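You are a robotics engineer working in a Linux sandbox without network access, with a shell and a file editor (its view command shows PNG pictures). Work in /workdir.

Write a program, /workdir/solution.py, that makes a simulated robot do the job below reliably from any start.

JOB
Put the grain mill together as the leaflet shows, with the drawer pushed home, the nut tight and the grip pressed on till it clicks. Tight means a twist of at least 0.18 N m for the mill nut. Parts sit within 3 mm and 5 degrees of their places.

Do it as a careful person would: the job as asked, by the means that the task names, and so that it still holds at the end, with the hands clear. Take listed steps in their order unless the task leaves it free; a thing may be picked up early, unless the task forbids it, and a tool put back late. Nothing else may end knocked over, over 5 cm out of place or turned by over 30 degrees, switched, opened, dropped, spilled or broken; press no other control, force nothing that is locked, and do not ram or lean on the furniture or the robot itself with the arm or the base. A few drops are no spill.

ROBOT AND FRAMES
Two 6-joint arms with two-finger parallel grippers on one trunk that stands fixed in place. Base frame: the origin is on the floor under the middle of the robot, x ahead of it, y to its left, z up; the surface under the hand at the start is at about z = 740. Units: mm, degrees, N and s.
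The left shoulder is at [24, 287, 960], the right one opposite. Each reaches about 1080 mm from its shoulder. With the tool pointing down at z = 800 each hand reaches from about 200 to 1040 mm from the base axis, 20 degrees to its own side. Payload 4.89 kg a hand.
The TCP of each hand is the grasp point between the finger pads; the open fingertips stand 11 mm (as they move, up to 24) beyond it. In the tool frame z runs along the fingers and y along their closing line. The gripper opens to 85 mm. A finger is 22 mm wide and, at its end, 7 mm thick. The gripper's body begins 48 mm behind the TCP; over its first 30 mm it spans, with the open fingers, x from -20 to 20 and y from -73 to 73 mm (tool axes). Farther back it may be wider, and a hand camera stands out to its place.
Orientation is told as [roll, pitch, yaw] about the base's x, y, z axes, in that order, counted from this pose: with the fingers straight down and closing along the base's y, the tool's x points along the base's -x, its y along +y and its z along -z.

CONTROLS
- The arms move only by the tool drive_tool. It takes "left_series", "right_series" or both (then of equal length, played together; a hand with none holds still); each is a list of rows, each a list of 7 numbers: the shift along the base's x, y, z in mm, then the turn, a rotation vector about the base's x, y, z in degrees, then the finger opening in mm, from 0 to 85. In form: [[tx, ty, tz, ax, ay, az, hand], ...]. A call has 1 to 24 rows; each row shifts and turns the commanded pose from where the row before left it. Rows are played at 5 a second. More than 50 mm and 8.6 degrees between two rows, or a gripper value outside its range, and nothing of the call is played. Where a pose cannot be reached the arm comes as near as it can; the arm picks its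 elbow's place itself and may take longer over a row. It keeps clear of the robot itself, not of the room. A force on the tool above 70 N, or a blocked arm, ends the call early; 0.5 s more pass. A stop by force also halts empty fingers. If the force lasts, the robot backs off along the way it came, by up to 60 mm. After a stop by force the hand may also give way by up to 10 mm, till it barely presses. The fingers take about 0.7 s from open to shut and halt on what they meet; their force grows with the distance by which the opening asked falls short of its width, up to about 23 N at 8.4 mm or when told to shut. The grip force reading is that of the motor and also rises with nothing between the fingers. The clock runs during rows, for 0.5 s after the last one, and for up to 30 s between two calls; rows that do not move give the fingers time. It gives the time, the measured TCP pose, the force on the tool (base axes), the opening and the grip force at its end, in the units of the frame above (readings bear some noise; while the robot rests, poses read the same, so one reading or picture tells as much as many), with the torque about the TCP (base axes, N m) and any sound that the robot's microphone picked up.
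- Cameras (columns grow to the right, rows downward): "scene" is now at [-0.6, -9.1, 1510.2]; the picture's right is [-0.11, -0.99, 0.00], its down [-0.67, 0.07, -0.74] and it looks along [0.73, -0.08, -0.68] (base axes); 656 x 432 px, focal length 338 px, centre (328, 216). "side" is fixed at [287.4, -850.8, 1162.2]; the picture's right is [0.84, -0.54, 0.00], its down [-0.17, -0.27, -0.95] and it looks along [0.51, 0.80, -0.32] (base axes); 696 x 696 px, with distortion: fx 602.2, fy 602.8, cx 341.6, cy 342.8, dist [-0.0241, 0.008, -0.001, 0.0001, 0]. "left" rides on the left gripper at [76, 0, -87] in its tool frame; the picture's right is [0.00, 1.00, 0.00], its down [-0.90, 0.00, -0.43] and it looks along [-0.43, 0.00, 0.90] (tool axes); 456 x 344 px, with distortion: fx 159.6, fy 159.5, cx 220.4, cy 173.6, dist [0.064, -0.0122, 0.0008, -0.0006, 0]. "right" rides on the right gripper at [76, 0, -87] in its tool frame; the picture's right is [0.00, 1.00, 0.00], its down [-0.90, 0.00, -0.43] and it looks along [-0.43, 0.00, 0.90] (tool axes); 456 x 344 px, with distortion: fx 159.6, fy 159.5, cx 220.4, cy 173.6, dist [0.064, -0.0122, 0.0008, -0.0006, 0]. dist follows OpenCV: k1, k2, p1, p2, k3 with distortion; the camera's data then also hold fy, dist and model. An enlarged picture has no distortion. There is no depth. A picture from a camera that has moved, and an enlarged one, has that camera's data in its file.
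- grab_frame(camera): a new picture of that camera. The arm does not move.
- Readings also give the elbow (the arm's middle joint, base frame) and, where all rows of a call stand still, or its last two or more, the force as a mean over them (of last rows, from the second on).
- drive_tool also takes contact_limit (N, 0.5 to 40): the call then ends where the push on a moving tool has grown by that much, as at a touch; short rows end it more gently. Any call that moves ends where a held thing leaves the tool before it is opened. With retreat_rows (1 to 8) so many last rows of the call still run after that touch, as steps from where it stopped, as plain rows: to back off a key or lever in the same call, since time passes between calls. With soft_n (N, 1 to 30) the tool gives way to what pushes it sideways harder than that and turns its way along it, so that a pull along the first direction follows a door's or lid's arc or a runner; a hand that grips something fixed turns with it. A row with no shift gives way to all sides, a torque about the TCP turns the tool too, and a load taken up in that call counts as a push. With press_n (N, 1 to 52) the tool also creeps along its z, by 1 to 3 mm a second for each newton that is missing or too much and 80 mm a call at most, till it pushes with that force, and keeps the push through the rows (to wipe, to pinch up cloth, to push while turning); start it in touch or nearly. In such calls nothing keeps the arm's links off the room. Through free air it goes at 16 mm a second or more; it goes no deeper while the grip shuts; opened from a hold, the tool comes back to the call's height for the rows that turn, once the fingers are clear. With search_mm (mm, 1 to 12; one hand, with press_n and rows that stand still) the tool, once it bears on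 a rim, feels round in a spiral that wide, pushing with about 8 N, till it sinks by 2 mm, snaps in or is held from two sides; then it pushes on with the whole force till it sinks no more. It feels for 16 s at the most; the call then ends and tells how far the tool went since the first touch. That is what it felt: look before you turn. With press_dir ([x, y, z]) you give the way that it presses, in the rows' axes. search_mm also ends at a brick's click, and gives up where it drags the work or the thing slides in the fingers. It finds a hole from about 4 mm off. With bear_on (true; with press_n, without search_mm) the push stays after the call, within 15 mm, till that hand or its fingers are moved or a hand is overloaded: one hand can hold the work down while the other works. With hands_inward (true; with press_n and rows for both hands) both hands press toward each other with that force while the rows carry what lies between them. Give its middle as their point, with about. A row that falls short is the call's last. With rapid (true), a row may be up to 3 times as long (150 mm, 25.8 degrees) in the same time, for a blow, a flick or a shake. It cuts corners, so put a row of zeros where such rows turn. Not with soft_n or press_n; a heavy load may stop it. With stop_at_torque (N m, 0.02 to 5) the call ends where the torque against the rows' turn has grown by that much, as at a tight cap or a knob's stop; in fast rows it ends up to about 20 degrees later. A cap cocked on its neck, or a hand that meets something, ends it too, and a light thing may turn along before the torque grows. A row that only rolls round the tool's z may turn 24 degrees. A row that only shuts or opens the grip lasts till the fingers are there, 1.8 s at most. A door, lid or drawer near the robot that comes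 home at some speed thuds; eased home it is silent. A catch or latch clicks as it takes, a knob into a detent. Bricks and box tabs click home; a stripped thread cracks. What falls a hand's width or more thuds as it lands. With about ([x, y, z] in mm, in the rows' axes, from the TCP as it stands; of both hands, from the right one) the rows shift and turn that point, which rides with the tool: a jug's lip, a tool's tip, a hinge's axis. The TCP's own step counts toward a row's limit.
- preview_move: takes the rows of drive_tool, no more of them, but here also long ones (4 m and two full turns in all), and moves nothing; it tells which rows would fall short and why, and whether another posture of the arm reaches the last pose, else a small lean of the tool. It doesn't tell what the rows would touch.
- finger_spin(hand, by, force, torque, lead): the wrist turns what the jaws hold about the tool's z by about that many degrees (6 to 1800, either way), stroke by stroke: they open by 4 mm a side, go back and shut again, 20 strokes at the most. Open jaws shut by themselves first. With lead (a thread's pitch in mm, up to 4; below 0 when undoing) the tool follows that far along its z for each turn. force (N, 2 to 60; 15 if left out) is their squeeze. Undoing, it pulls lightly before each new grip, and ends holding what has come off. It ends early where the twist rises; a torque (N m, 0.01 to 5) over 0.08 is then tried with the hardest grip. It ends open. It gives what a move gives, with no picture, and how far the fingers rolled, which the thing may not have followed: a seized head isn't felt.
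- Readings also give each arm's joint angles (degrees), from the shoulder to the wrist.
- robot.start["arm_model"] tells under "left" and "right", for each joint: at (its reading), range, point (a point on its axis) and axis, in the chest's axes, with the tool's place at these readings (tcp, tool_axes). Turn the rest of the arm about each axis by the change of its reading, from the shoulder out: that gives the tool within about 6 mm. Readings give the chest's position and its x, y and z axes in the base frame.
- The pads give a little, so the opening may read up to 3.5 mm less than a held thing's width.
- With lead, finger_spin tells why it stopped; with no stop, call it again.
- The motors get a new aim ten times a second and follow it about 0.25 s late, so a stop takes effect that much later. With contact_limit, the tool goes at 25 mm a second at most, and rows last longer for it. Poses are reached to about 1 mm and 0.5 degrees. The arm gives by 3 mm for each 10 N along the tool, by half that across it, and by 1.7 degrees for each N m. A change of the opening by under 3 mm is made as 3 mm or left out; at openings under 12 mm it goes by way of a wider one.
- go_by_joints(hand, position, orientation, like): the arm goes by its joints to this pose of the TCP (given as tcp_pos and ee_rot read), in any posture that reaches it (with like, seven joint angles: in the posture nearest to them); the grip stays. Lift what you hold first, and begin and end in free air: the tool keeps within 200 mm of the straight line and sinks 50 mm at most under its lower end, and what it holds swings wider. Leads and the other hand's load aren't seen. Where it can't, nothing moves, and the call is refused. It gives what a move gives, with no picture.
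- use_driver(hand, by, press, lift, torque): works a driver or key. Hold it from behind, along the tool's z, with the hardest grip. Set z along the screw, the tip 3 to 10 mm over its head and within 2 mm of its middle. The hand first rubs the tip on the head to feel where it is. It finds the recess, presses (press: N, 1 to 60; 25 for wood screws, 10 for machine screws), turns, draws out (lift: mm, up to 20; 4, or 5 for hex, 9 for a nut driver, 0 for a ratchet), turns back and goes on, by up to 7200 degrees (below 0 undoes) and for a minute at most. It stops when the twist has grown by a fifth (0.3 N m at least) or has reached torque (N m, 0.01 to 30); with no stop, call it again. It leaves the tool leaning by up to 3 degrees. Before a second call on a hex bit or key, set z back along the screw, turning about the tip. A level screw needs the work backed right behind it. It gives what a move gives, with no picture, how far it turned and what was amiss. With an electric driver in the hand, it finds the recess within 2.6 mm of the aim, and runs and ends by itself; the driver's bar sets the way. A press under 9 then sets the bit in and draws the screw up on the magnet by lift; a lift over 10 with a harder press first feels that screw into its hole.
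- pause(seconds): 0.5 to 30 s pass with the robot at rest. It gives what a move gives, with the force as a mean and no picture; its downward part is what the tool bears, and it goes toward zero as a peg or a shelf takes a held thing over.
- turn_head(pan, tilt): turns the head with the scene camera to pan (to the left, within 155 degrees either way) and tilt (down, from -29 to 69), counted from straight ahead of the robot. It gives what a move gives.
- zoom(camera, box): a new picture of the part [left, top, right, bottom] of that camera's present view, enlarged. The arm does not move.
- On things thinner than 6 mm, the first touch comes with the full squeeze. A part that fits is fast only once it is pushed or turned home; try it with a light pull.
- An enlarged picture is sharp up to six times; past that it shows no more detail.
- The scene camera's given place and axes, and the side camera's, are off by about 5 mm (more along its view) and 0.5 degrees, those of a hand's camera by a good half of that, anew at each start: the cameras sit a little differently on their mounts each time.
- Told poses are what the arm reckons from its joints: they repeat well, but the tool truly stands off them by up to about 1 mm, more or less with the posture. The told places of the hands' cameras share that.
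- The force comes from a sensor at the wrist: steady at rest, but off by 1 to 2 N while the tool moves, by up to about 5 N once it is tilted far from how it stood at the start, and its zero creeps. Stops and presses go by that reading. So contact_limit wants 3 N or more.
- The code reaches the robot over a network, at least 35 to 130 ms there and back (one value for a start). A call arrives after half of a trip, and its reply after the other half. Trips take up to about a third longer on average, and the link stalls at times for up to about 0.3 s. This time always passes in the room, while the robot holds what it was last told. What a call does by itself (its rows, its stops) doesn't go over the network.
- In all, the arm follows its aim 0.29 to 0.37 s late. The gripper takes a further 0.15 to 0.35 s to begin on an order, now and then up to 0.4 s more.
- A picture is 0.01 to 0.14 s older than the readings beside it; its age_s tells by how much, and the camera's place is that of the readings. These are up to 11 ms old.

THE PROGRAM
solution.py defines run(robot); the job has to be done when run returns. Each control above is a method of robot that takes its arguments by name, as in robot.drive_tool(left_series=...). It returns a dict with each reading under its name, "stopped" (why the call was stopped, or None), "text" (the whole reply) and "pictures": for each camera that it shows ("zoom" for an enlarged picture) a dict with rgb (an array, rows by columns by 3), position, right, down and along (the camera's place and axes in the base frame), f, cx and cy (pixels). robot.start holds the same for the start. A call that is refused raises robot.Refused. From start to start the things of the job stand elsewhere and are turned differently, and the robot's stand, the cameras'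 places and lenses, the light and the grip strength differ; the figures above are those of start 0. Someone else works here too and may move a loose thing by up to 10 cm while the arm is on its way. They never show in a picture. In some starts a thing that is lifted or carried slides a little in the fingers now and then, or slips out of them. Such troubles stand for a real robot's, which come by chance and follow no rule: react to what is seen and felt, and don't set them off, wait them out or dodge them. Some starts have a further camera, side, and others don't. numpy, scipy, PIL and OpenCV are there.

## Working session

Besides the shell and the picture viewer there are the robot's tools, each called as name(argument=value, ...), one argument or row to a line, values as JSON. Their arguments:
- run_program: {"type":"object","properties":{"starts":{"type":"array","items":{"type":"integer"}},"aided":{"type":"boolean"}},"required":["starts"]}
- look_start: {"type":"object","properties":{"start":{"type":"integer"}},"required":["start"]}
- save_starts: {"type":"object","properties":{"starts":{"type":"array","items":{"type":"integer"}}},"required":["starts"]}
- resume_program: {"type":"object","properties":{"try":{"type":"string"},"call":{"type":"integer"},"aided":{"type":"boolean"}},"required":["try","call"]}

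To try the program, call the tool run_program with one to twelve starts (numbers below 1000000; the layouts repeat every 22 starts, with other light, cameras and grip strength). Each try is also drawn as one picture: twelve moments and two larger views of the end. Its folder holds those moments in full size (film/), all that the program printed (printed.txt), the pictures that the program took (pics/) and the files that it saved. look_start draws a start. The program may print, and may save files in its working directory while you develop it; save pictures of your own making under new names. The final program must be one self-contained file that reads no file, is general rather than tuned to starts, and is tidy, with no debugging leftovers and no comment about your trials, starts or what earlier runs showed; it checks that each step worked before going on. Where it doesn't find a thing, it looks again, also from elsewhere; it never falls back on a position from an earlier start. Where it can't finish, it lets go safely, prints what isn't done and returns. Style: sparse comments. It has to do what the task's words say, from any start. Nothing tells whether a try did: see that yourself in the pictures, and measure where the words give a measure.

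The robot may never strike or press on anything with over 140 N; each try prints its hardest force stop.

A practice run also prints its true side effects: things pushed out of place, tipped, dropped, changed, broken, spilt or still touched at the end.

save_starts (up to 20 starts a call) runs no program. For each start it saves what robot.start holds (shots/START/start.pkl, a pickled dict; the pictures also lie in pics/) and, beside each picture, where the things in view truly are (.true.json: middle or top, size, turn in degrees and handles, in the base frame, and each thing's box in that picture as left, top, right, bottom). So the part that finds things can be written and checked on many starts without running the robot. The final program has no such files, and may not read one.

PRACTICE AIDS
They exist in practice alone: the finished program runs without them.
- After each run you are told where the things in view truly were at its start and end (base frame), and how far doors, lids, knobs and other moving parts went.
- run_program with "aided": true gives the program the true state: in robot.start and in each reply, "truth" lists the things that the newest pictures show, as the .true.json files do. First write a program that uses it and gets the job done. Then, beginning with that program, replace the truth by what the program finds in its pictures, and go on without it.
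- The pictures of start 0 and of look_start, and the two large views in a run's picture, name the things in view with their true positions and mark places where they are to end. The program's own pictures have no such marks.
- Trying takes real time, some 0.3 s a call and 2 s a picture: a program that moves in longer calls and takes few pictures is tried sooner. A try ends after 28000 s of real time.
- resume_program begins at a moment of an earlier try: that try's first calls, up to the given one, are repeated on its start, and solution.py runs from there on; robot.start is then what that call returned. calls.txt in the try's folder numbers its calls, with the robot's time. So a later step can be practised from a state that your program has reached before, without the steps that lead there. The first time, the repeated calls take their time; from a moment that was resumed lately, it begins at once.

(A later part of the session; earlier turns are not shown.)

```bash
cd /workdir && cat src/h_job.py src/i_run.py
```

```text
# ---------------------------------------------------------------- the job

PERIOD = {'bed stone': 180, 'runner': 60, 'crank': 360}
# How far above its seat a part may be when the fingers leave it.
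SHORT_OF_SEAT = {'washer': 10.5, 'nut': 9.5, 'grip': 12.0}
DRAWER_AJAR = 43.0
HEX_PLAY = 4.3
PITCH = 1.5
TIGHT = 0.18
TRIES = 8


class Assembler(Worker):
    def draw_near(self):
        """Slides the housing by its shaft to where both hands can work on it from above."""
        mill, relief = self.poses['housing'], self.relief('housing')
        boards = [T[0, 3] for name, T in self.poses.items() if name.startswith('board')]
        wanted = np.clip(min(boards, default=mill[0, 3]) - 200, 620, 690) - mill[0, 3]
        if wanted > -40:
            return
        rim = apply(mill, [(x, y, 4) for x, y in rounded_square(84.7, 18)])
        rim = np.concatenate([np.linspace(a, b, 12) for a, b in zip(rim, np.roll(rim, 1, 0))])
        moves = [np.array([wanted * share, side, 0]) for share in (1, 0.8, 0.6, 0.4) for side in range(-60, 61, 10)]
        rooms = [relief.room(np.vstack(rim + np.linspace(0.15, 1, 12)[:, None, None] * move), 0) for move in moves]
        _, move, room = best_of(((room >= 5, -move[0], room, -abs(mill[1, 3] + move[1]) - 2 * abs(move[1])), move, room)
                                for move, room in zip(moves, rooms))
        log('move', move, room)  # DEV
        grasps = [g._replace(cost=g.cost + 12 * (1 - abs(unit(move) @ (mill @ g.frame)[:3, 1]))) for g in SHAFT_GRASPS]
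        hand, grasp = self.plan('housing', Way(grasps, np.array([shift(*move) @ mill]), -move / 2))
        if hand is None or room < 2:
            return
        hand.set_fingers(grasp.opening)
        hand.travel(mill @ grasp.frame @ shift(z=-70))
        if fit(SHAPES['housing'], mill, hand.view_of(apply(mill, SHAPES['housing'].cloud)), (2, 2, 1, 0.02, 0.02, 1),
               (2, 1.2, 0.8), self.things('housing'))[1] < SEEN:
            raise Setback('the housing is not where it was')
        self.close_on(hand, 'housing', grasp)
        start = hand.pose
        hand.feel(move, 32, 5)
        self.note('housing', shift(*hand.pose[:3, 3] - start[:3, 3]) @ mill)
        hand.withdraw(grasp.opening, 70)
        self.measure(hand, 'housing', shift(z=60) @ hand.pose, apply(self.poses['housing'], SHAFT_TIP.cloud))

    def seat(self, name):
        mill = self.poses['housing']
        if name == 'crank':
            return mill @ SEATS[name] @ turn('z', wrap(twist_between(mill, self.poses['runner'])[2], 60))
        if name == 'grip':
            return mill @ turn('z', twist_between(mill, self.poses['crank'])[2]) @ SEATS[name]
        return mill @ SEATS[name]

    def way_in(self, name):
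        seat = self.seat(name)
        if name == 'drawer':
            return Way(GRASPS[name], np.array([seat @ shift(y=-DRAWER_AJAR)]), seat[:3, 1] * (DRAWER_AJAR - 105))
        ends = np.array([seat @ turn('z', a) for a in range(0, 360, PERIOD.get(name, 20))])
        return Way(GRASPS[name], ends, UP * (self.tip_height(name) + 25 - seat[2, 3]), 9.0 * (name == 'washer'))

    def tip_height(self, name):
        """The height of the shaft's or pin's tip that the part has to pass."""
        if name == 'grip':
            return self.poses['crank'][2, 3] + PIN_TIP.high[2]
        return self.poses['housing'][2, 3] + SHAFT_TOP

    def bring(self, name):
        """Gets a part into a hand, in a grasp from which it can be fitted."""
        inspected = False
        for _ in range(7):
            self.require(name)
            inspected |= name in self.unsure
            hand = self.take(name, self.way_in(name), slot=name == 'bed stone')
            if hand:
                return hand
            if inspected:
                self.set_aside(name)
            else:
                self.unsure.add(name)
        raise Setback(f'no grasp suits the {name}')

    def measure(self, hand, name, pose, focus):
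        """Measures the housing, or the crank on it, from two places near a pose; returns close views of the focus."""
        shape, known = SHAPES[name], self.poses[name]
        small = hand.holds in ('washer', 'nut')
        radii = (75, 90) if small else (40, 75)
        poses = [shift(*offset + UP * 12) @ pose for radius in radii for offset in ring(radius, 8)]
        stances = self.stances(hand, poses, focus, self.things())
        if not stances:
            raise Setback(f'there is no room to look at the {name}')

        def merit(pair):
            (sight, first), (other_sight, second) = pair
            over_hopper = small and distance((first + second) / 2, pose) < 62
            return (sight + other_sight + min(distance(first, second), 90) / 150 - over_hopper
                    - distance(first, hand.pose) / 3000 - distance(second, pose) / 500)

        wide, close = [], []
        for _, T in max(itertools.product(stances, stances), key=merit):
            hand.travel(T)
            wide += hand.view_of(apply(known, shape.cloud))
            close += hand.view_of(focus, 16)
        arguments = wide, (5, 5, 0.7, 0.03, 0.03, 3), (4, 3, 2, 1.2, 0.7), self.things(name)
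        found, share = fit(shape, known, *arguments)
        if share < 0.6:
            found, share = best_fit(shape, [found] + [known @ turn('z', a) for a in (-12, 12, -24, 24)], *arguments)
        log('mill', name, round(share, 2), (found[:3, 3] - known[:3, 3]).round(1), round(twist_between(known, found)[2], 1), err(name, found))  # DEV
        snap('mill', wide + close, [(shape, found)])  # DEV
        if share < SEEN:
            raise Setback(f'the {name} is not where it was')
        self.note(name, found)
        return close

    def present(self, hand):
        """Carries the held part before its place and measures both; returns the pose in which the part is to end."""
        name, way = hand.holds, self.way_in(hand.holds)
        k, rise = self.best_end(hand, way), UP * (30 if name == 'drawer' else 0)
        base, tip = ('crank', PIN_TIP) if name == 'grip' else ('housing', SHAFT_TIP)
        focus = [(x, -50, z) for x in (-44, 44) for z in (15, 40, 68)] if name == 'drawer' else tip.cloud
        before = shift(*way.back + rise) @ way.ends[k] @ inverse(hand.hold)
        views = self.measure(hand, base, before, apply(self.poses[base], focus))
        end = self.way_in(name).ends[k]
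        if name == 'crank':
            starts = [self.poses['runner'] @ turn('z', a) for a in (0, -10, 10, -20, 20, 30)]
            found, share = best_fit(HEX, starts, views, (1, 1, 0.5, 0.01, 0.01, 4), (1.2, 0.7, 0.4), self.things())
            log('hex', round(share, 2), round(twist_between(self.poses['runner'], found)[2], 1), err('runner', found))  # DEV
            snap('hex', views, [(HEX, found)])  # DEV
            self.poses['runner'] = self.poses['runner'] @ turn('z', twist_between(self.poses['runner'], found)[2])
            end = self.seat(name)
        if name != 'drawer':
            found, share = fit(tip, self.poses[base], views, (1.5, 1.5, 0.7, 0.01, 0.01, 0.01), (1.2, 0.7, 0.4, 0.25),
                               self.things(base))
            log('tip', round(share, 2), (found - self.poses[base])[:3, 3].round(2))  # DEV
            if share > SEEN:
                self.note(base, found)
                end[:3, 3] = apply(found, (CRANK_THROW, 0, 8) if name == 'grip' else SEATS[name][:3, 3])
        hand.travel(shift(*way.back + rise) @ end @ inverse(hand.hold))
        self.check_load(hand)
        return end

    def confirm(self, hand, name, end):
        """Looks whether a part that was let go sits as meant."""
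        shape, self.poses[name], meant = SHAPES[name], end, inverse(self.poses['housing']) @ end
        points = apply(end, shape.cloud[shape.cloud[:, 1] < 0] if name == 'drawer' else shape.cloud)
        views = self.measure(hand, 'housing', shift(z=20) @ hand.pose, points)
        end = self.poses['housing'] @ meant
        if name == 'drawer':
            starts, spread = [end @ shift(y=-y) for y in (0, 5, 10, 15, 20)], (1, 3, 0.01, 0.01, 0.01, 1)
        else:
            starts = [shift(z=4) @ end] + [end @ turn('z', a) for a in (range(-21, 22, 7) if name == 'crank' else (0,))]
            spread = (1.5, 1.5, 2, 1, 1, 0.01 if name in ROUND else 4)
        found, share = best_fit(shape, starts, views, spread, (2, 1.2, 0.7, 0.5), self.things(name), end[:3, :3])
        off, tilt = (inverse(end) @ found)[:3, 3], angle_between(found[:3, 2], UP)
        log('confirm', name, round(share, 2), off.round(1), round(tilt, 1), round(twist_between(end, found)[2], 1), err(name, found))  # DEV
        snap('confirm_' + name, views, [(shape, found)])  # DEV
        if share < SEEN or np.linalg.norm(off) > 3 or tilt > 4.5:
            self.poses[name] = found
            self.unsure.add(name)
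            raise Setback(f'the {name} does not sit in its place')
        self.poses[name] = end @ turn('z', twist_between(end, found)[2])

    def lose(self, name, how, seen_last):
        """A part that goes missing over its seat is sought there first."""
        if name == PARTS[len(self.fitted)] != 'drawer' and name not in self.lost:
            off = (seen_last - self.seat(name))[:3, 3]
            if np.hypot(*off[:2]) < (25 if name == 'hopper' else 7):
                self.poses[name], self.lost[name] = shift(*-off) @ seen_last, [seen_last[:3, 3]]
                self.unsure.add(name)
                raise Setback(f'the {name} {how}')
        super().lose(name, how, seen_last)

    def engaged(self, name):
        """Whether a part is already in its opening, on its thread or on its pin."""
        if name not in self.poses:
            return False
        off = inverse(self.seat(name)) @ self.poses[name]
        return (np.abs(off[:3, 3]) < ((5, 66, 5) if name == 'drawer' else (5, 5, 14))).all() and off[2, 2] > 0.97

    def fit_drawer(self):
        if not self.engaged('drawer'):
            self.slide_in(self.bring('drawer'))
        self.push_drawer()

    def slide_in(self, hand):
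        """Takes the height from a touch on the base plate, then tries the opening straight on and to either side."""
        end, back = self.present(hand), self.way_in('drawer').back
        start = shift(*back) @ end @ inverse(hand.hold)
        hand.settle(shift(z=4) @ start)
        if hand.feel(UP * -9, 3, 0.5):
            start[2, 3] = hand.pose[2, 3]
        log('drawer height', (start - shift(*back) @ end @ inverse(hand.hold))[2, 3].round(1))  # DEV
        for side in (0, 1.4, -1.4, 2.8, -2.8):
            before = shift(*end[:3, 0] * side + UP * 0.6) @ start
            hand.settle(before)
            hand.feel(-back, 6, 3)
            if distance(hand.pose, shift(*-back) @ before) < 18:
                return self.let_go(hand, 8)
            hand.follow([before], 10)
        raise Setback('the drawer does not slide in')

    def push_with(self, pushes, back, name):
        """The hand and the pose, of those given, in which shut fingers push most easily, coming from `back`."""
        relief, costs = self.relief(name), []
        for hand in self.hands:
            roll = np.nan_to_num(np.abs(hand.arm.joints(pushes) - hand.arm.joints(hand.pose))[:, 5])
            strain = hand.strain(pushes, relief, [0]) + hand.strain(shift(*back) @ pushes, relief, [0])
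            costs.append(strain + hand.parked + roll / 300)
        if np.isinf(np.min(costs)):
            raise Setback('there is no room to push')
        h, k = np.unravel_index(np.argmin(costs), np.shape(costs))
        self.hands[h].set_fingers(0)
        return self.hands[h], pushes[k]

    def push_drawer(self):
        home = self.seat('drawer')
        back = home[:3, 1] * ((inverse(home) @ self.poses['drawer'])[1, 3] - 12)
        pushes = np.array([home @ shift(0, -38, 21) @ turn('z', a) @ DOWN @ shift(z=-fingertip(0)) for a in (90, -90)])
        hand, push = self.push_with(pushes, back, 'drawer')
        hand.travel(shift(*back - push[:3, 2] * 45) @ push)
        hand.follow([shift(*back) @ push], 5, contact_limit=5)
        hand.feel(-back + home[:3, 1] * 6, 7, 1.5)
        log('pushed', (inverse(home) @ (hand.pose - push))[:3, 3].round(1))  # DEV
        hand.slide(home[:3, 1] * -15)
        hand.withdraw(60, 70)
        self.confirm(hand, 'drawer', home)

    def thread(self, hand, end):
        """Passes the held part over the shaft or pin and down to its seat; if that fails, lifts it off again."""
        name, goal = hand.holds, end @ inverse(hand.hold)
        above = shift(z=self.tip_height(name) + 4 - end[2, 3]) @ goal
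        hand.settle(above)
        height, stalls = np.inf, 0
        while stalls < 2:
            before, height = height, hand.sink(goal[2, 3] - 3) - 3
            log('bears', name, (hand.pose - goal)[:3, 3].round(1), hand.read('force'))  # DEV
            if height >= SHORT_OF_SEAT.get(name, 2.0):
                self.check_load(hand)
                height = (hand.pose @ hand.hold - end)[2, 3]
            if height < SHORT_OF_SEAT.get(name, 2.0):
                return True
            if not alike(end @ inverse(hand.hold), goal, 3, 5):
                break
            stalls += before - height < 1.5
            if stalls and name == 'crank':
                wiggle = [np.r_[0, 0, 0, 0, 0, a] for a in [1.5] * 5 + [-1.5] * 10 + [1.5] * 5]
                hand.rows(wiggle, press_n=3, press_dir=[0, 0, -1])
            if stalls < 2:
                hand.rows([np.zeros(6)], press_n=5, search_mm=3, press_dir=[0, 0, -1])
                hand.slide(UP * 1.5)
        hand.slide(UP * (self.tip_height(name) + 24 - (hand.pose @ hand.hold)[2, 3]), 5)
        return False

    def set_on(self, name):
        """Brings a part and sets it on the shaft or pin; returns the hand that still holds it, and its seat."""
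        hand = self.bring(name)
        for _ in range(3):
            end = self.present(hand)
            if self.thread(hand, end):
                return hand, end
        raise Setback(f'the {name} does not go on')

    def fit_on_shaft(self, name):
        hand, end = self.set_on(name)
        self.let_go(hand)
        self.confirm(hand, name, end)
        if name == 'crank':
            self.aim_crank()

    @property
    def crank_offset(self):
        """The turn in degrees that would make the crank point as on the leaflet."""
        return twist_between(self.poses['crank'], self.poses['housing'] @ SEATS['crank'])[2]

    def aim_crank(self):
        """Turns the crank by its pin until it points as on the leaflet; it swings past by the hexagon's play, so
        that the runner comes along."""
        for tolerance in (1.8, 2.2, 2.6, 3):
            spin = np.clip(self.crank_offset, -60, 60)
            if abs(spin) < tolerance:
                return
            angles = [*np.linspace(0, spin + np.sign(spin) * HEX_PLAY, 13)[1:], spin + np.sign(spin) * HEX_PLAY, spin]
            arc_of = [nudged(np.eye(4), np.r_[0, 0, 0, UP * a], self.poses['housing'][:3, 3]) for a in angles]
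            hand, grasp = self.plan('crank', Way(PIN_GRASPS, arc_of[-1:] @ self.poses['crank'], UP * 30))
            if hand is None:
                break
            hand.set_fingers(grasp.opening)
            hand.travel(self.poses['crank'] @ grasp.frame @ shift(z=-45))
            self.close_on(hand, 'crank', grasp)
            start = hand.pose
            hand.follow(arc_of @ start, 12, contact_limit=10)
            turned = self.poses['crank'] @ turn('z', twist_between(start, hand.pose)[2])
            hand.withdraw(grasp.opening)
            self.confirm(hand, 'crank', turned)
        raise Setback('the crank does not point as on the leaflet')

    def fit_nut(self):
        """The nut may drag the crank round; turning that back eases the nut, so it is then tightened anew."""
        hand = self.screw_on()
        for _ in range(2):
            self.measure(hand, 'crank', hand.pose, apply(self.poses['crank'], PIN_TIP.cloud))
            if abs(self.crank_offset) < 3.5:
                break
            self.aim_crank()
            hand = self.screw_on()

    def screw_on(self):
        if self.engaged('nut'):
            hand, grasp = self.plan('nut', self.way_in('nut'))
            if hand is None:
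                raise Setback('the nut cannot be reached')
            hand.set_fingers(grasp.opening)
            nut = self.poses['nut']
            self.measure(hand, 'housing', nut @ grasp.frame @ shift(z=-45), apply(nut, SHAPES['nut'].cloud))
            self.poses['nut'] = self.seat('nut') @ shift(z=2)
            hand.travel(self.poses['nut'] @ grasp.frame @ shift(z=-45))
            self.close_on(hand, 'nut', grasp)
        else:
            hand, self.poses['nut'] = self.set_on('nut')
            hand.holds = None
        self.tighten(hand)
        self.confirm(hand, 'nut', self.seat('nut'))
        return hand

    def tighten(self, hand):
        """Spins the nut down, then turns it on in small steps until the wrist reads a lasting twist."""
        seat, twist, stopped = self.seat('nut'), 0.0, None
        for _ in range(5):
            stopped = stopped or self.call('finger_spin', hand=hand.side, by=720, lead=PITCH, torque=0.3)['stopped']
            hand.opening = hand.width
            log('spun', stopped, self.reading.get('fingers rolled'), (hand.pose - seat)[:3, 3].round(1), hand.read('ee_rot'))  # DEV
        for _ in range(3):
            if twist < 1.6 * TIGHT:
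                twist = max(twist, self.wrench(hand, seat))
        hand.slide(UP * 40)
        if twist < 1.25 * TIGHT:
            self.unsure.add('nut')
            raise Setback('the nut is not tight')

    @staticmethod
    def wrench(hand, seat):
        """One slow stroke on the nut; returns the greatest twist that it bore at rest."""
        grasps, twists = np.array([seat @ g.frame for g in GRASPS['nut']]), [0.0]
        roll = hand.arm.joints(grasps)[:, 5]
        hand.follow(hand.sweep(hand.pose, grasps[np.nanargmin(np.abs(roll) + 20 * grasps[:, 2, 3])], 45))
        zero = hand.read('moment')[2]
        hand.set_fingers(0)
        while len(twists) < 24 and twists[-1] < 1.6 * TIGHT:
            hand.rows([np.r_[0, 0, 0, 0, 0, -2.5], np.zeros(6)])
            twists.append(hand.read('moment')[2] - zero)
        hand.set_fingers(46)
        log('twists', np.array(twists).round(2))  # DEV
        return max(twists)

    def fit_grip(self):
        self.require('grip')
        off = (inverse(self.poses['crank']) @ self.poses['grip'])[:3, 3]
        if abs(np.hypot(*off[:2]) - CRANK_THROW) < 5 and off[2] > 0:
            # A grip that is already on the pin shows where the crank has swung to.
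            self.poses['crank'] = self.poses['crank'] @ turn('z', heading(off))
        if not self.engaged('grip'):
            hand, end = self.set_on('grip')
            self.sounds = ''
            self.let_go(hand)
        self.press_grip(self.seat('grip'))

    def press_grip(self, end):
        """Presses on the grip's top with shut fingers, harder and harder until it clicks."""
        top = end @ shift(z=SHAPES['grip'].high[2])
        pushes = np.array([top @ turn('z', a) @ DOWN @ shift(z=-fingertip(0)) for a in range(0, 360, 30)])
        hand, push = self.push_with(pushes, UP * 40, 'grip')
        hand.travel(shift(z=40) @ push)
        hand.settle(shift(z=SHORT_OF_SEAT['grip'] + 6) @ push)
        hand.feel(UP * -(SHORT_OF_SEAT['grip'] + 10), 4)
        for force in (10, 14, 18, 22, 27, 33, 40):
            if 'snap' in self.sounds or hand.pose[2, 3] < push[2, 3] - 14:
                break
            hand.rows([np.zeros(6)] * 10, press_n=force)
            log('press', force, (hand.pose - push)[:3, 3].round(1), hand.read('force'), self.sounds)  # DEV
        hand.slide(UP * 12, 3)
        hand.withdraw(60, 35)
        if 'snap' not in self.sounds:
            self.unsure.add('grip')
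            raise Setback('the grip did not click')
        self.confirm(hand, 'grip', end)

    def fit_part(self, name):
        if name in self.unsure and name in self.poses:
            self.inspect(name)
        special = {'drawer': self.fit_drawer, 'nut': self.fit_nut, 'grip': self.fit_grip}
        special.get(name, partial(self.fit_on_shaft, name))()
        self.fitted.append(name)

    def take_hopper_off(self):
        for part in ('washer', 'crank', 'hopper'):
            if part in self.poses and np.hypot(*(self.poses[part] - self.poses['housing'])[:2, 3]) < 6:
                self.set_aside(part)

    def uncover(self, name):
        """Gets at a small part that has fallen into the hopper or lies under its rim, and sets it aside."""
        del self.fitted[PARTS.index('hopper'):]
        self.poses.pop(name, None)
        self.lost[name] = [self.poses['housing'][:3, 3]]
        with contextlib.suppress(Setback):
            self.persist(self.take_hopper_off)
            self.persist(self.set_aside, name)

    def clear_hands(self):
        for hand in sorted(self.hands, key=lambda hand: hand.parked):
            if hand.holds:
                self.put_down(hand)
            hand.park()

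    def stand_back(self):
        """Ends with both hands empty and away from the work, as far as that can be done."""
        for _ in range(3):
            try:
                return self.clear_hands()
            except self.troubles as setback:
                print(f'Setback: {setback}.')
        for hand in self.hands:
            if hand.holds:
                with contextlib.suppress(*self.troubles):
                    hand.sink(TABLE)
                    self.let_go(hand)

    def persist(self, step, *arguments):
        """Does a step; after a setback it empties the hands, looks over the table again and starts the step anew."""
        for attempt in range(TRIES):
            try:
                if attempt:
                    self.clear_hands()
                if attempt and step != self.explore:
                    self.survey()
                return step(*arguments)
            except self.troubles as setback:
                print(f'Setback: {setback}.')
                if not isinstance(setback, Setback): import traceback; log(traceback.format_exc())  # DEV
                log('SETBACK', setback); save_state(self, 'setback'); snap('setback', min(self.hands, key=lambda h: h.parked).tiles(), [])  # DEV
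        raise Setback('too many setbacks')

    def assemble(self):
        self.persist(self.explore)
        self.persist(self.draw_near)
        self.fit_rest(['washer', 'nut'])

    def fit_rest(self, small):
        while len(self.fitted) < len(PARTS):
            name = PARTS[len(self.fitted)]
            save_state(self, 'before_' + name.replace(' ', '_'))  # DEV
            try:
                self.persist(self.fit_part, name)
            except Setback:
                if name not in small or self.engaged(name):
                    raise
                small.remove(name)
                self.uncover(name)
def run(robot):
    cell = Assembler(robot)
    try:
        cell.assemble()
    except Setback:
        print('Not done:', ', '.join(name for name in PARTS if name not in cell.fitted))
    cell.stand_back()
```

```bash
cd /workdir && cat src/f_cell.py dev/harness.py
```

```text
# ---------------------------------------------------------------- what stands where

PARTS = ('drawer', 'bed stone', 'runner', 'hopper', 'crank', 'washer', 'nut', 'grip')
SOUGHT = ('board:1', 'board:2', 'leaflet', 'hopper', 'drawer', 'runner', 'bed stone', 'rests', 'crank', 'nut', 'grip',
          'washer')
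SEATS = {'drawer': shift(0, -49.3, 13.5), 'bed stone': shift(z=84), 'runner': shift(z=104.5), 'hopper': shift(z=81),
         'crank': shift(z=180.2), 'washer': shift(z=188.2), 'nut': shift(z=192), 'grip': shift(CRANK_THROW, 0, 188.2)}
UNKNOWN = Shape().box(0, 900, -800, 800, 0, SHAFT_TOP + 5, 'dark').box(180, 900, -800, 800, 0, 270, 'dark').done(200)
SURE = 0.3
MOUNT_SPREAD = (3, 3, 4, 0.3, 0.3, 0.3)


def shape_of(name):
    return SHAPES[name.split(':')[0]]


class Cell:
    """The robot, and where each thing is believed to be."""

    def __init__(self, robot):
        self.robot, self.reading = robot, robot.start
        self.mounts = {'left': np.eye(4), 'right': np.eye(4)}
        self.hands = [Hand(self, side) for side in self.mounts]
        self.poses, self.fitted, self.unexplored, self.sounds = {}, [], shift(500, 0, TABLE), ''
        self.unsure, self.lost = set(), {}
        # A choice among no candidates or a pose out of reach ends in a ValueError or LookupError.
        self.troubles = Setback, robot.Refused, ValueError, LookupError
        self.rounds = itertools.cycle([(0, 250, 0), (50, 120, -20), (-60, 400, 20)])

    def call(self, name, **arguments):
        self.reading = getattr(self.robot, name)(**arguments)
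        self.sounds += str(self.reading.get('heard', ''))
        if self.reading.get('heard'): log('HEARD', self.reading['heard'])  # DEV
        return self.reading

    def note(self, name, pose):
        """Notes a thing's new pose; the housing takes the fitted parts along."""
        for part in self.fitted * (name == 'housing'):
            self.poses[part] = pose @ inverse(self.poses[name]) @ self.poses[part]
        self.poses[name] = pose

    def lose(self, name, how, seen_last):
        """Forgets a part's pose. `lost` lists where it went missing, and then where it seemed to be but was not."""
        self.poses.pop(name, None)
        self.lost.setdefault(name, []).append(apply(seen_last, LOOKS[name].anchor))
        self.unsure.add(name)
        raise Setback(f'the {name} {how}')

    def require(self, name):
        if name not in self.poses:
            del self.lost.get(name, [])[1:]
            raise Setback(f'the {name} is not to be seen')

    @property
    def front(self):
        """Where the table's near edge is at the most, judging by the boards on it."""
        return max([T[0, 3] - 420 for name, T in self.poses.items() if name.startswith('board')], default=430)

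    def on_mill(self, name):
        return name in self.poses and self.poses[name][2, 3] > TABLE + 60

    def things(self, *but):
        return [(shape_of(name), T) for name, T in self.poses.items() if name not in but]

    def relief(self, *but):
        return Relief(self.things(*but) + ([] if self.unexplored is None else [(UNKNOWN, self.unexplored)]))

    def supported(self, name, pose, sight=-UP):
        """A part's pose, moved along a line of sight until the part just rests on what is under it."""
        points, relief = apply(pose, SHAPES[name].cloud), Relief(self.things(name))
        floors = np.array([relief.under(points + offset) for offset in ring(3, 6)])
        floors[floors > points[:, 2].min() + 12] = TABLE
        rise = np.clip(0, (floors.min(0) - points[:, 2]).max(), (floors.max(0) - points[:, 2]).max())
        return shift(*sight * rise / sight[2]) @ pose if abs(rise) < 10 else pose

    def scan(self):
        """Pictures of the table from two places for each hand; each scan has other places."""
        x, y, spin = next(self.rounds)
        shots = []
        for hand in self.hands:
            for ahead, lean in ((590 + x, 0), (830 + min(x, 0), -12)):
                attitude = turn('z', spin * hand.outward) @ turn('y', lean) @ DOWN
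                hand.travel(shift(ahead, y * hand.outward, 1075) @ attitude)
                shots.append(hand.tiles())
        return shots

    def circle(self, point):
        """Overviews of a place from four sides."""
        overviews, relief = [], self.relief()
        for spin in next(self.rounds)[2] + np.array([45, 135, -135, -45]):
            T = shift(*point[:2], 1075) @ turn('z', spin) @ shift(-54) @ DOWN
            costs = [hand.strain(T[None], relief, [85])[0] + hand.parked for hand in self.hands]
            if np.isfinite(min(costs)):
                hand = self.hands[np.argmin(costs)]
                hand.travel(T)
                views = hand.tiles()
                self.devviews += views  # DEV
                overviews.append(Overview(views))
        return overviews

    def calibrate(self, hand):
        """Corrects the hand camera's mount from looks at the housing with the wrist turned many ways."""
        shape, relief = SHAPES['housing'], self.relief()
        target, sight = apply(self.poses['housing'], (0, 0, 70)), turn('y', -18)[:3, 2]
        stances = []
        for spin, lean, side in itertools.product(range(0, 360, 20), range(-40, 41, 20), (-25, 0, 25)):
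            T = turn('z', spin) @ turn('x', side) @ turn('y', lean) @ DOWN
            ray, eye = T[:3, :3] @ sight, apply(T, CAMERA[:3, 3])
            if ray[2] < -0.68:
                stances.append(shift(*target + ray * (1015 + eye[2] - target[2]) / ray[2] - eye) @ T)
        stances = np.array(stances)
        roomy = relief.room(placed(stances, Gripper.at(85).points)) >= 20
        stances = stances[hand.reaches(stances, relief, 8) & roomy]
        turns = np.einsum('aij,bij->ab', stances[:, :3, :3], stances[:, :3, :3])
        chosen = [int(turns.sum(1).argmin())]
        while len(chosen) < 5:
            chosen.append(int(turns[:, chosen].max(1).argmin()))
        views = []
        for T in sorted(stances[chosen], key=lambda T: hand.arm.joints(T)[5]):
            hand.travel(T)
            views += hand.view_of(apply(self.poses['housing'], shape.cloud))
        results = []
        for half_turn in (0, 180):
            self.mounts[hand.side] = np.eye(4)
            pose, share = fit(shape, self.poses['housing'] @ turn('z', half_turn), views, (5, 5, 0.1, 0.02, 0.02, 2),
                              (5, 4, 3, 2, 1.2, 0.8, 0.5, 0.5), self.things('housing'), mount_spread=MOUNT_SPREAD)
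            results.append((share, pose, self.mounts[hand.side]))
        share, self.poses['housing'], self.mounts[hand.side] = best_of(results)
        snap('calibrate', views, [(shape, self.poses['housing'])])  # DEV
        log('calibrate', hand.side, round(share, 2), self.mounts[hand.side][:3, 3].round(1), err('housing', self.poses['housing']))  # DEV
        if share < 0.6:
            self.mounts[hand.side] = np.eye(4)
            raise Setback('the housing is not where it was')

    def allowed(self, name, places):
        """Which of the places a thing could be at."""
        x, y, z = places.T
        if name.startswith('board'):
            boards = [T[:3, 3] for key, T in self.poses.items() if key.startswith('board') and key != name]
            return np.all([np.linalg.norm(places - board, axis=1) > 200 for board in boards] + [z < TABLE + 1], 0)
        if name == 'leaflet':
            return (z < TABLE + 1) & (x > self.poses['housing'][0, 3])
        untried = [np.hypot(x - p[0], y - p[1]) > 20 for p in self.lost.get(name, [])[1:][-4:]]
        return np.all(untried + [np.abs(y) < 640, x < self.front + 790], 0)

    def seek(self, name, overviews):
        """The pose of a thing that agrees best with the overviews, and how well."""
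        if name == 'rests':
            boards = [T for key, T in self.poses.items() if key.startswith('board')]
            fits = [fit(SHAPES[name], T @ turn('z', a), overviews, [0.01] * 6, (1.5,), self.things(name))
                    for T in boards for a in (0, 180)]
            return best_of([(0.0, None)] + [(share, pose) for pose, share in fits])
        carried = self.fitted * (name == 'housing')
        arguments = name.split(':')[0], overviews, self.things(name, *carried), partial(self.allowed, name)
        score, pose = search(*arguments)
        if name in self.unsure or (name in PARTS and score < SURE):
            self.unsure.add(name)
            for lie in range(1, len(ATTITUDES[name])):
                agreed, other = search(*arguments, lie)
                # A washer on its rim is unlikely, and any straight edge resembles one.
                score, pose = best_of([(score, pose), (agreed * (0.7 if name == 'washer' else 1), other)])
        if carried and score:
            # Under its parts the housing looks alike from all four sides.
            pose = pose @ turn('z', 90 * round(twist_between(pose, self.poses[name])[2] / 90))
        return score, pose

    def hunt(self, name, overviews):
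        """Like `seek`, with more looks at where a part went missing; it may lie any way up, or on its seat."""
        near, others = self.lost[name][0], self.things(name)
        overviews = overviews + self.circle(near)
        snap('circle_' + name, self.devviews, []); pickle.dump((name, self.lost[name], dict(self.poses)), open(f"rummage_{STATE['n']:03d}.pkl", 'wb'))  # DEV
        results = [self.seek(name, overviews), rummage(name, overviews, others, partial(self.allowed, name), near)]
        if PARTS.index(name) == len(self.fitted):
            seats = [shift(z=z) @ self.poses['housing'] @ SEATS[name] for z in (0, 5, 10)]
            seated = [judge(SHAPES[name], T, overviews, others, (1.5, 1.5, 2, 2, 2, 4)) for T in seats]
            results += [(score, pose) for score, pose in seated if score > 1.4 * SURE]
        for s_, p_ in results: log('rummage', name, round(s_, 2), err(name, p_), p_ is not None and round(angle_between(p_[:3, 2], UP)))  # DEV
        return best_of(results)

    def find(self, name, overviews):
        """Notes where a thing shows in the overviews: where it was, or else wherever it agrees best."""
        score, pose = 0.0, None
        if name in self.poses:
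            score, pose = judge(shape_of(name), self.poses[name], overviews, self.things(name), ON_FLOOR)
            log('still', name, round(score, 2), err(name, pose))  # DEV
        if score < 1.4 * SURE or name in self.unsure:
            score, pose = best_of([(score, pose), self.seek(name, overviews)])
            log('find', name, round(score, 2), err(name, pose))  # DEV
        if score < 1.8 * SURE and name in self.lost:
            score, pose = self.hunt(name, overviews)
        if score > SURE:
            self.note(name, self.supported(name, pose) if name in PARTS else pose)

    def take_stock(self, shots, names):
        overviews = [Overview(views) for views in shots]
        self.devviews = [view for views in shots for view in views]; snap('scan', self.devviews, [])  # DEV
        for name in sorted(names, key=lambda name: name in self.lost):
            self.find(name, overviews)
        self.require('housing')

    def explore(self):
        """The first look over the table; until it is done, the arms keep above whatever may stand there."""
        shots = self.scan()
        self.take_stock(shots, ['housing'])
        self.unexplored = shift(self.poses['housing'][0, 3] - 120, 0, TABLE)
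        for hand in self.hands[::-1]:
            self.calibrate(hand)
        self.take_stock(shots, SOUGHT)
        for _ in range(2):
            missing = [name for name in SOUGHT if name not in self.poses]
            if set(missing) - {'rests'}:
                self.take_stock(self.scan(), missing)
        self.unexplored = None

    def survey(self):
        """Looks over the table again for everything that is not yet part of the mill."""
        loose = [name for name in SOUGHT if name not in self.fitted and not self.on_mill(name)]
        self.take_stock(self.scan(), ['housing'] + loose)
exec(open('/workdir/dev/env.py').read())
TRUTH={}; STATE={'n':0,'cell':None}
np.set_printoptions(suppress=True,precision=2,linewidth=200)
def log(*a):
    c=STATE['cell']; t=c.reading['time_s'] if c else 0
    with open('log.txt','a') as f: print(f'{t:6.1f}',*a,file=f)
def dump_view(v):
    return dict(pic=dict(rgb=v.rgb,f=v.f,cx=v.centre[0]-PIXEL_SHIFT,cy=v.centre[1]-PIXEL_SHIFT,position=v.told[:3,3],right=v.told[:3,0],down=v.told[:3,1],along=v.told[:3,2]),hand=v.camera,pose=v.blockers[0][1],w=[k for k,g in Gripper.made.items() if g.shape is v.blockers[0][0]][0],
      load=[([k for k,s in SHAPES.items() if s is b[0]][0],b[1]) for b in v.blockers[1:]],mount=v.mounts[v.camera])
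def snap(tag,views,items):
    STATE['n']+=1; f=f"snap_{STATE['n']:03d}_{tag.replace(' ','_')}"; c=STATE['cell']
    if not views: return
    ims=[cv2.resize(overlay(v,items),(456,344)) for v in views]; k=min(len(ims),4); ims+=[ims[0]*0]*(-len(ims)%k)
    cv2.imwrite(f+'.jpg',np.vstack([np.hstack(ims[i:i+k]) for i in range(0,len(ims),k)])[...,::-1],[cv2.IMWRITE_JPEG_QUALITY,92])
    pickle.dump(dict(views=[dump_view(v) for v in views],poses=dict(c.poses),fit=[T for _,T in items],truth=dict(TRUTH)),open(f+'.pkl','wb'))
def err(name,T):
    n=name.split(':')[0]; tr=[t for k,t in TRUTH.items() if TRUE.get(k)==n]
    if T is None or not tr: return ''
    P=apply(T,SHAPES[n].tris.reshape(-1,3)); m=apply(T,SHAPES[n].middle); t=min(tr,key=lambda t:np.linalg.norm(t['centre']-m))
    return f"ERR{(m-t['centre']).round(1)} yaw{wrap(heading(T[:3,0])-t['yaw']):.1f} t{t['tilt']}"
class Spy:
    def __init__(s,robot): s.r=robot; s.start=robot.start; s.Refused=robot.Refused; s.n=0; s.see(robot.start)
    def see(s,r):
        for t in r.get('truth',[]): TRUTH[t['name']]=t
    def __getattr__(s,name):
        def f(**k):
            s.n+=1; r=getattr(s.r,name)(**k); s.see(r)
            if name not in('zoom','grab_frame'):
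                with open('replies.txt','a') as o: print(s.n,name,{a:b for a,b in k.items() if 'series' not in a},r['text'].replace('\n','; ')[:1500],file=o)
            return r
        return f
def save_state(c,tag):
    c.call('pause',seconds=0.5)
    if tag=='setback': tag+=str(c.robot.n)
    pickle.dump(dict(poses=c.poses,fitted=c.fitted,mounts=c.mounts,unexplored=c.unexplored,truth=TRUTH,n=c.robot.n,start={k:c.robot.start[k] for k in('arm_model','chest position','pictures')},
      hands=[(h.opening,h.holds,h.hold,h.held_width) for h in c.hands],extra={k:v for k,v in c.__dict__.items() if k not in('robot','reading','hands','mounts','poses','fitted','unexplored','rounds','devviews','troubles')}),open(f'state_{tag}.pkl','wb'))
    log("STATE",tag,c.robot.n)
def make(robot,state=None):
    spy=Spy(robot)
    if state:
        S=pickle.load(open(state,'rb')); spy.start={**robot.start,**S['start']}; spy.n=S['n']
    c=Assembler(spy); c.reading=robot.start; STATE['cell']=c
    if state:
        c.poses,c.fitted,c.unexplored=S['poses'],S['fitted'],S['unexplored']; c.mounts.update(S['mounts']); TRUTH.update(S['truth']); c.__dict__.update(S['extra']); c.lost={k:v if isinstance(v,list) else [v] for k,v in c.lost.items()}
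        for h,v in zip(c.hands,S['hands']): h.opening,h.holds,h.hold,h.held_width=v
    return c

def drive(c,first=None):
    import traceback
    try:
        if first is None: c.assemble()
        else:
            if callable(first): first(c)
            c.fit_rest(['washer','nut'])
        c.clear_hands(); log('DONE'); print('DONE',c.reading['time_s'])
    except Exception as e:
        log(traceback.format_exc()); print('FAILED',repr(e)); save_state(c,'fail')


def inject(c,names,seed=0):
    """drops each named part once on its way to the mill"""
    rng=np.random.default_rng(seed+int(abs(c.hands[0].pose[0,3])*10)); todo={n:rng.choice([0,0,0,1,2]) for n in names}; plain=Hand.travel
    def travel(self,goal):
        n=self.holds
        if n in todo and goal[2,3]>TABLE+(60 if n=='drawer' else 170):
            if todo[n]: todo[n]-=1
            else:
                del todo[n]
                if not self.other.parked: self.other.travel(self.other.home)
                way=self.route(goal,c.relief(),30); k=rng.integers(len(way)//3,len(way)+1); self.follow(way[:max(k,1)],30)
                at=self.pose@self.hold; self.holds=None; self.set_fingers(self.width+16); c.call('pause',seconds=2)
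                log('INJECT',n,at[:3,3].round(),'mill',c.poses['housing'][:3,3].round()); c.lose(n,'was dropped on purpose',at)
        return plain(self,goal)
    Hand.travel=travel
    return c


def rebuild(c, mill, fitted, lost, near):
    c.unexplored=None
    c.poses['housing']=mill; c.fitted=list(fitted)
    for n in fitted: c.poses[n]=mill@SEATS[n]
    for h in c.hands:
        h.set_fingers(85)
    c.clear_hands()
    for h in c.hands[::-1]: c.calibrate(h)
    for n in fitted: c.poses[n]=c.poses['housing']@SEATS[n]
    c.take_stock(c.scan(),[n for n in SOUGHT if n not in fitted and n!=lost])
    c.lost[lost]=[np.array(near,float)]; c.unsure.add(lost)
    save_state(c,'rebuilt')
    c.survey()
def restart(robot,k):
    S=pickle.load(open(f'/workdir/shots/{k}/start.pkl','rb'))
    robot.start={**S,**robot.start,'pictures':S['pictures']}
    return make(robot)
```

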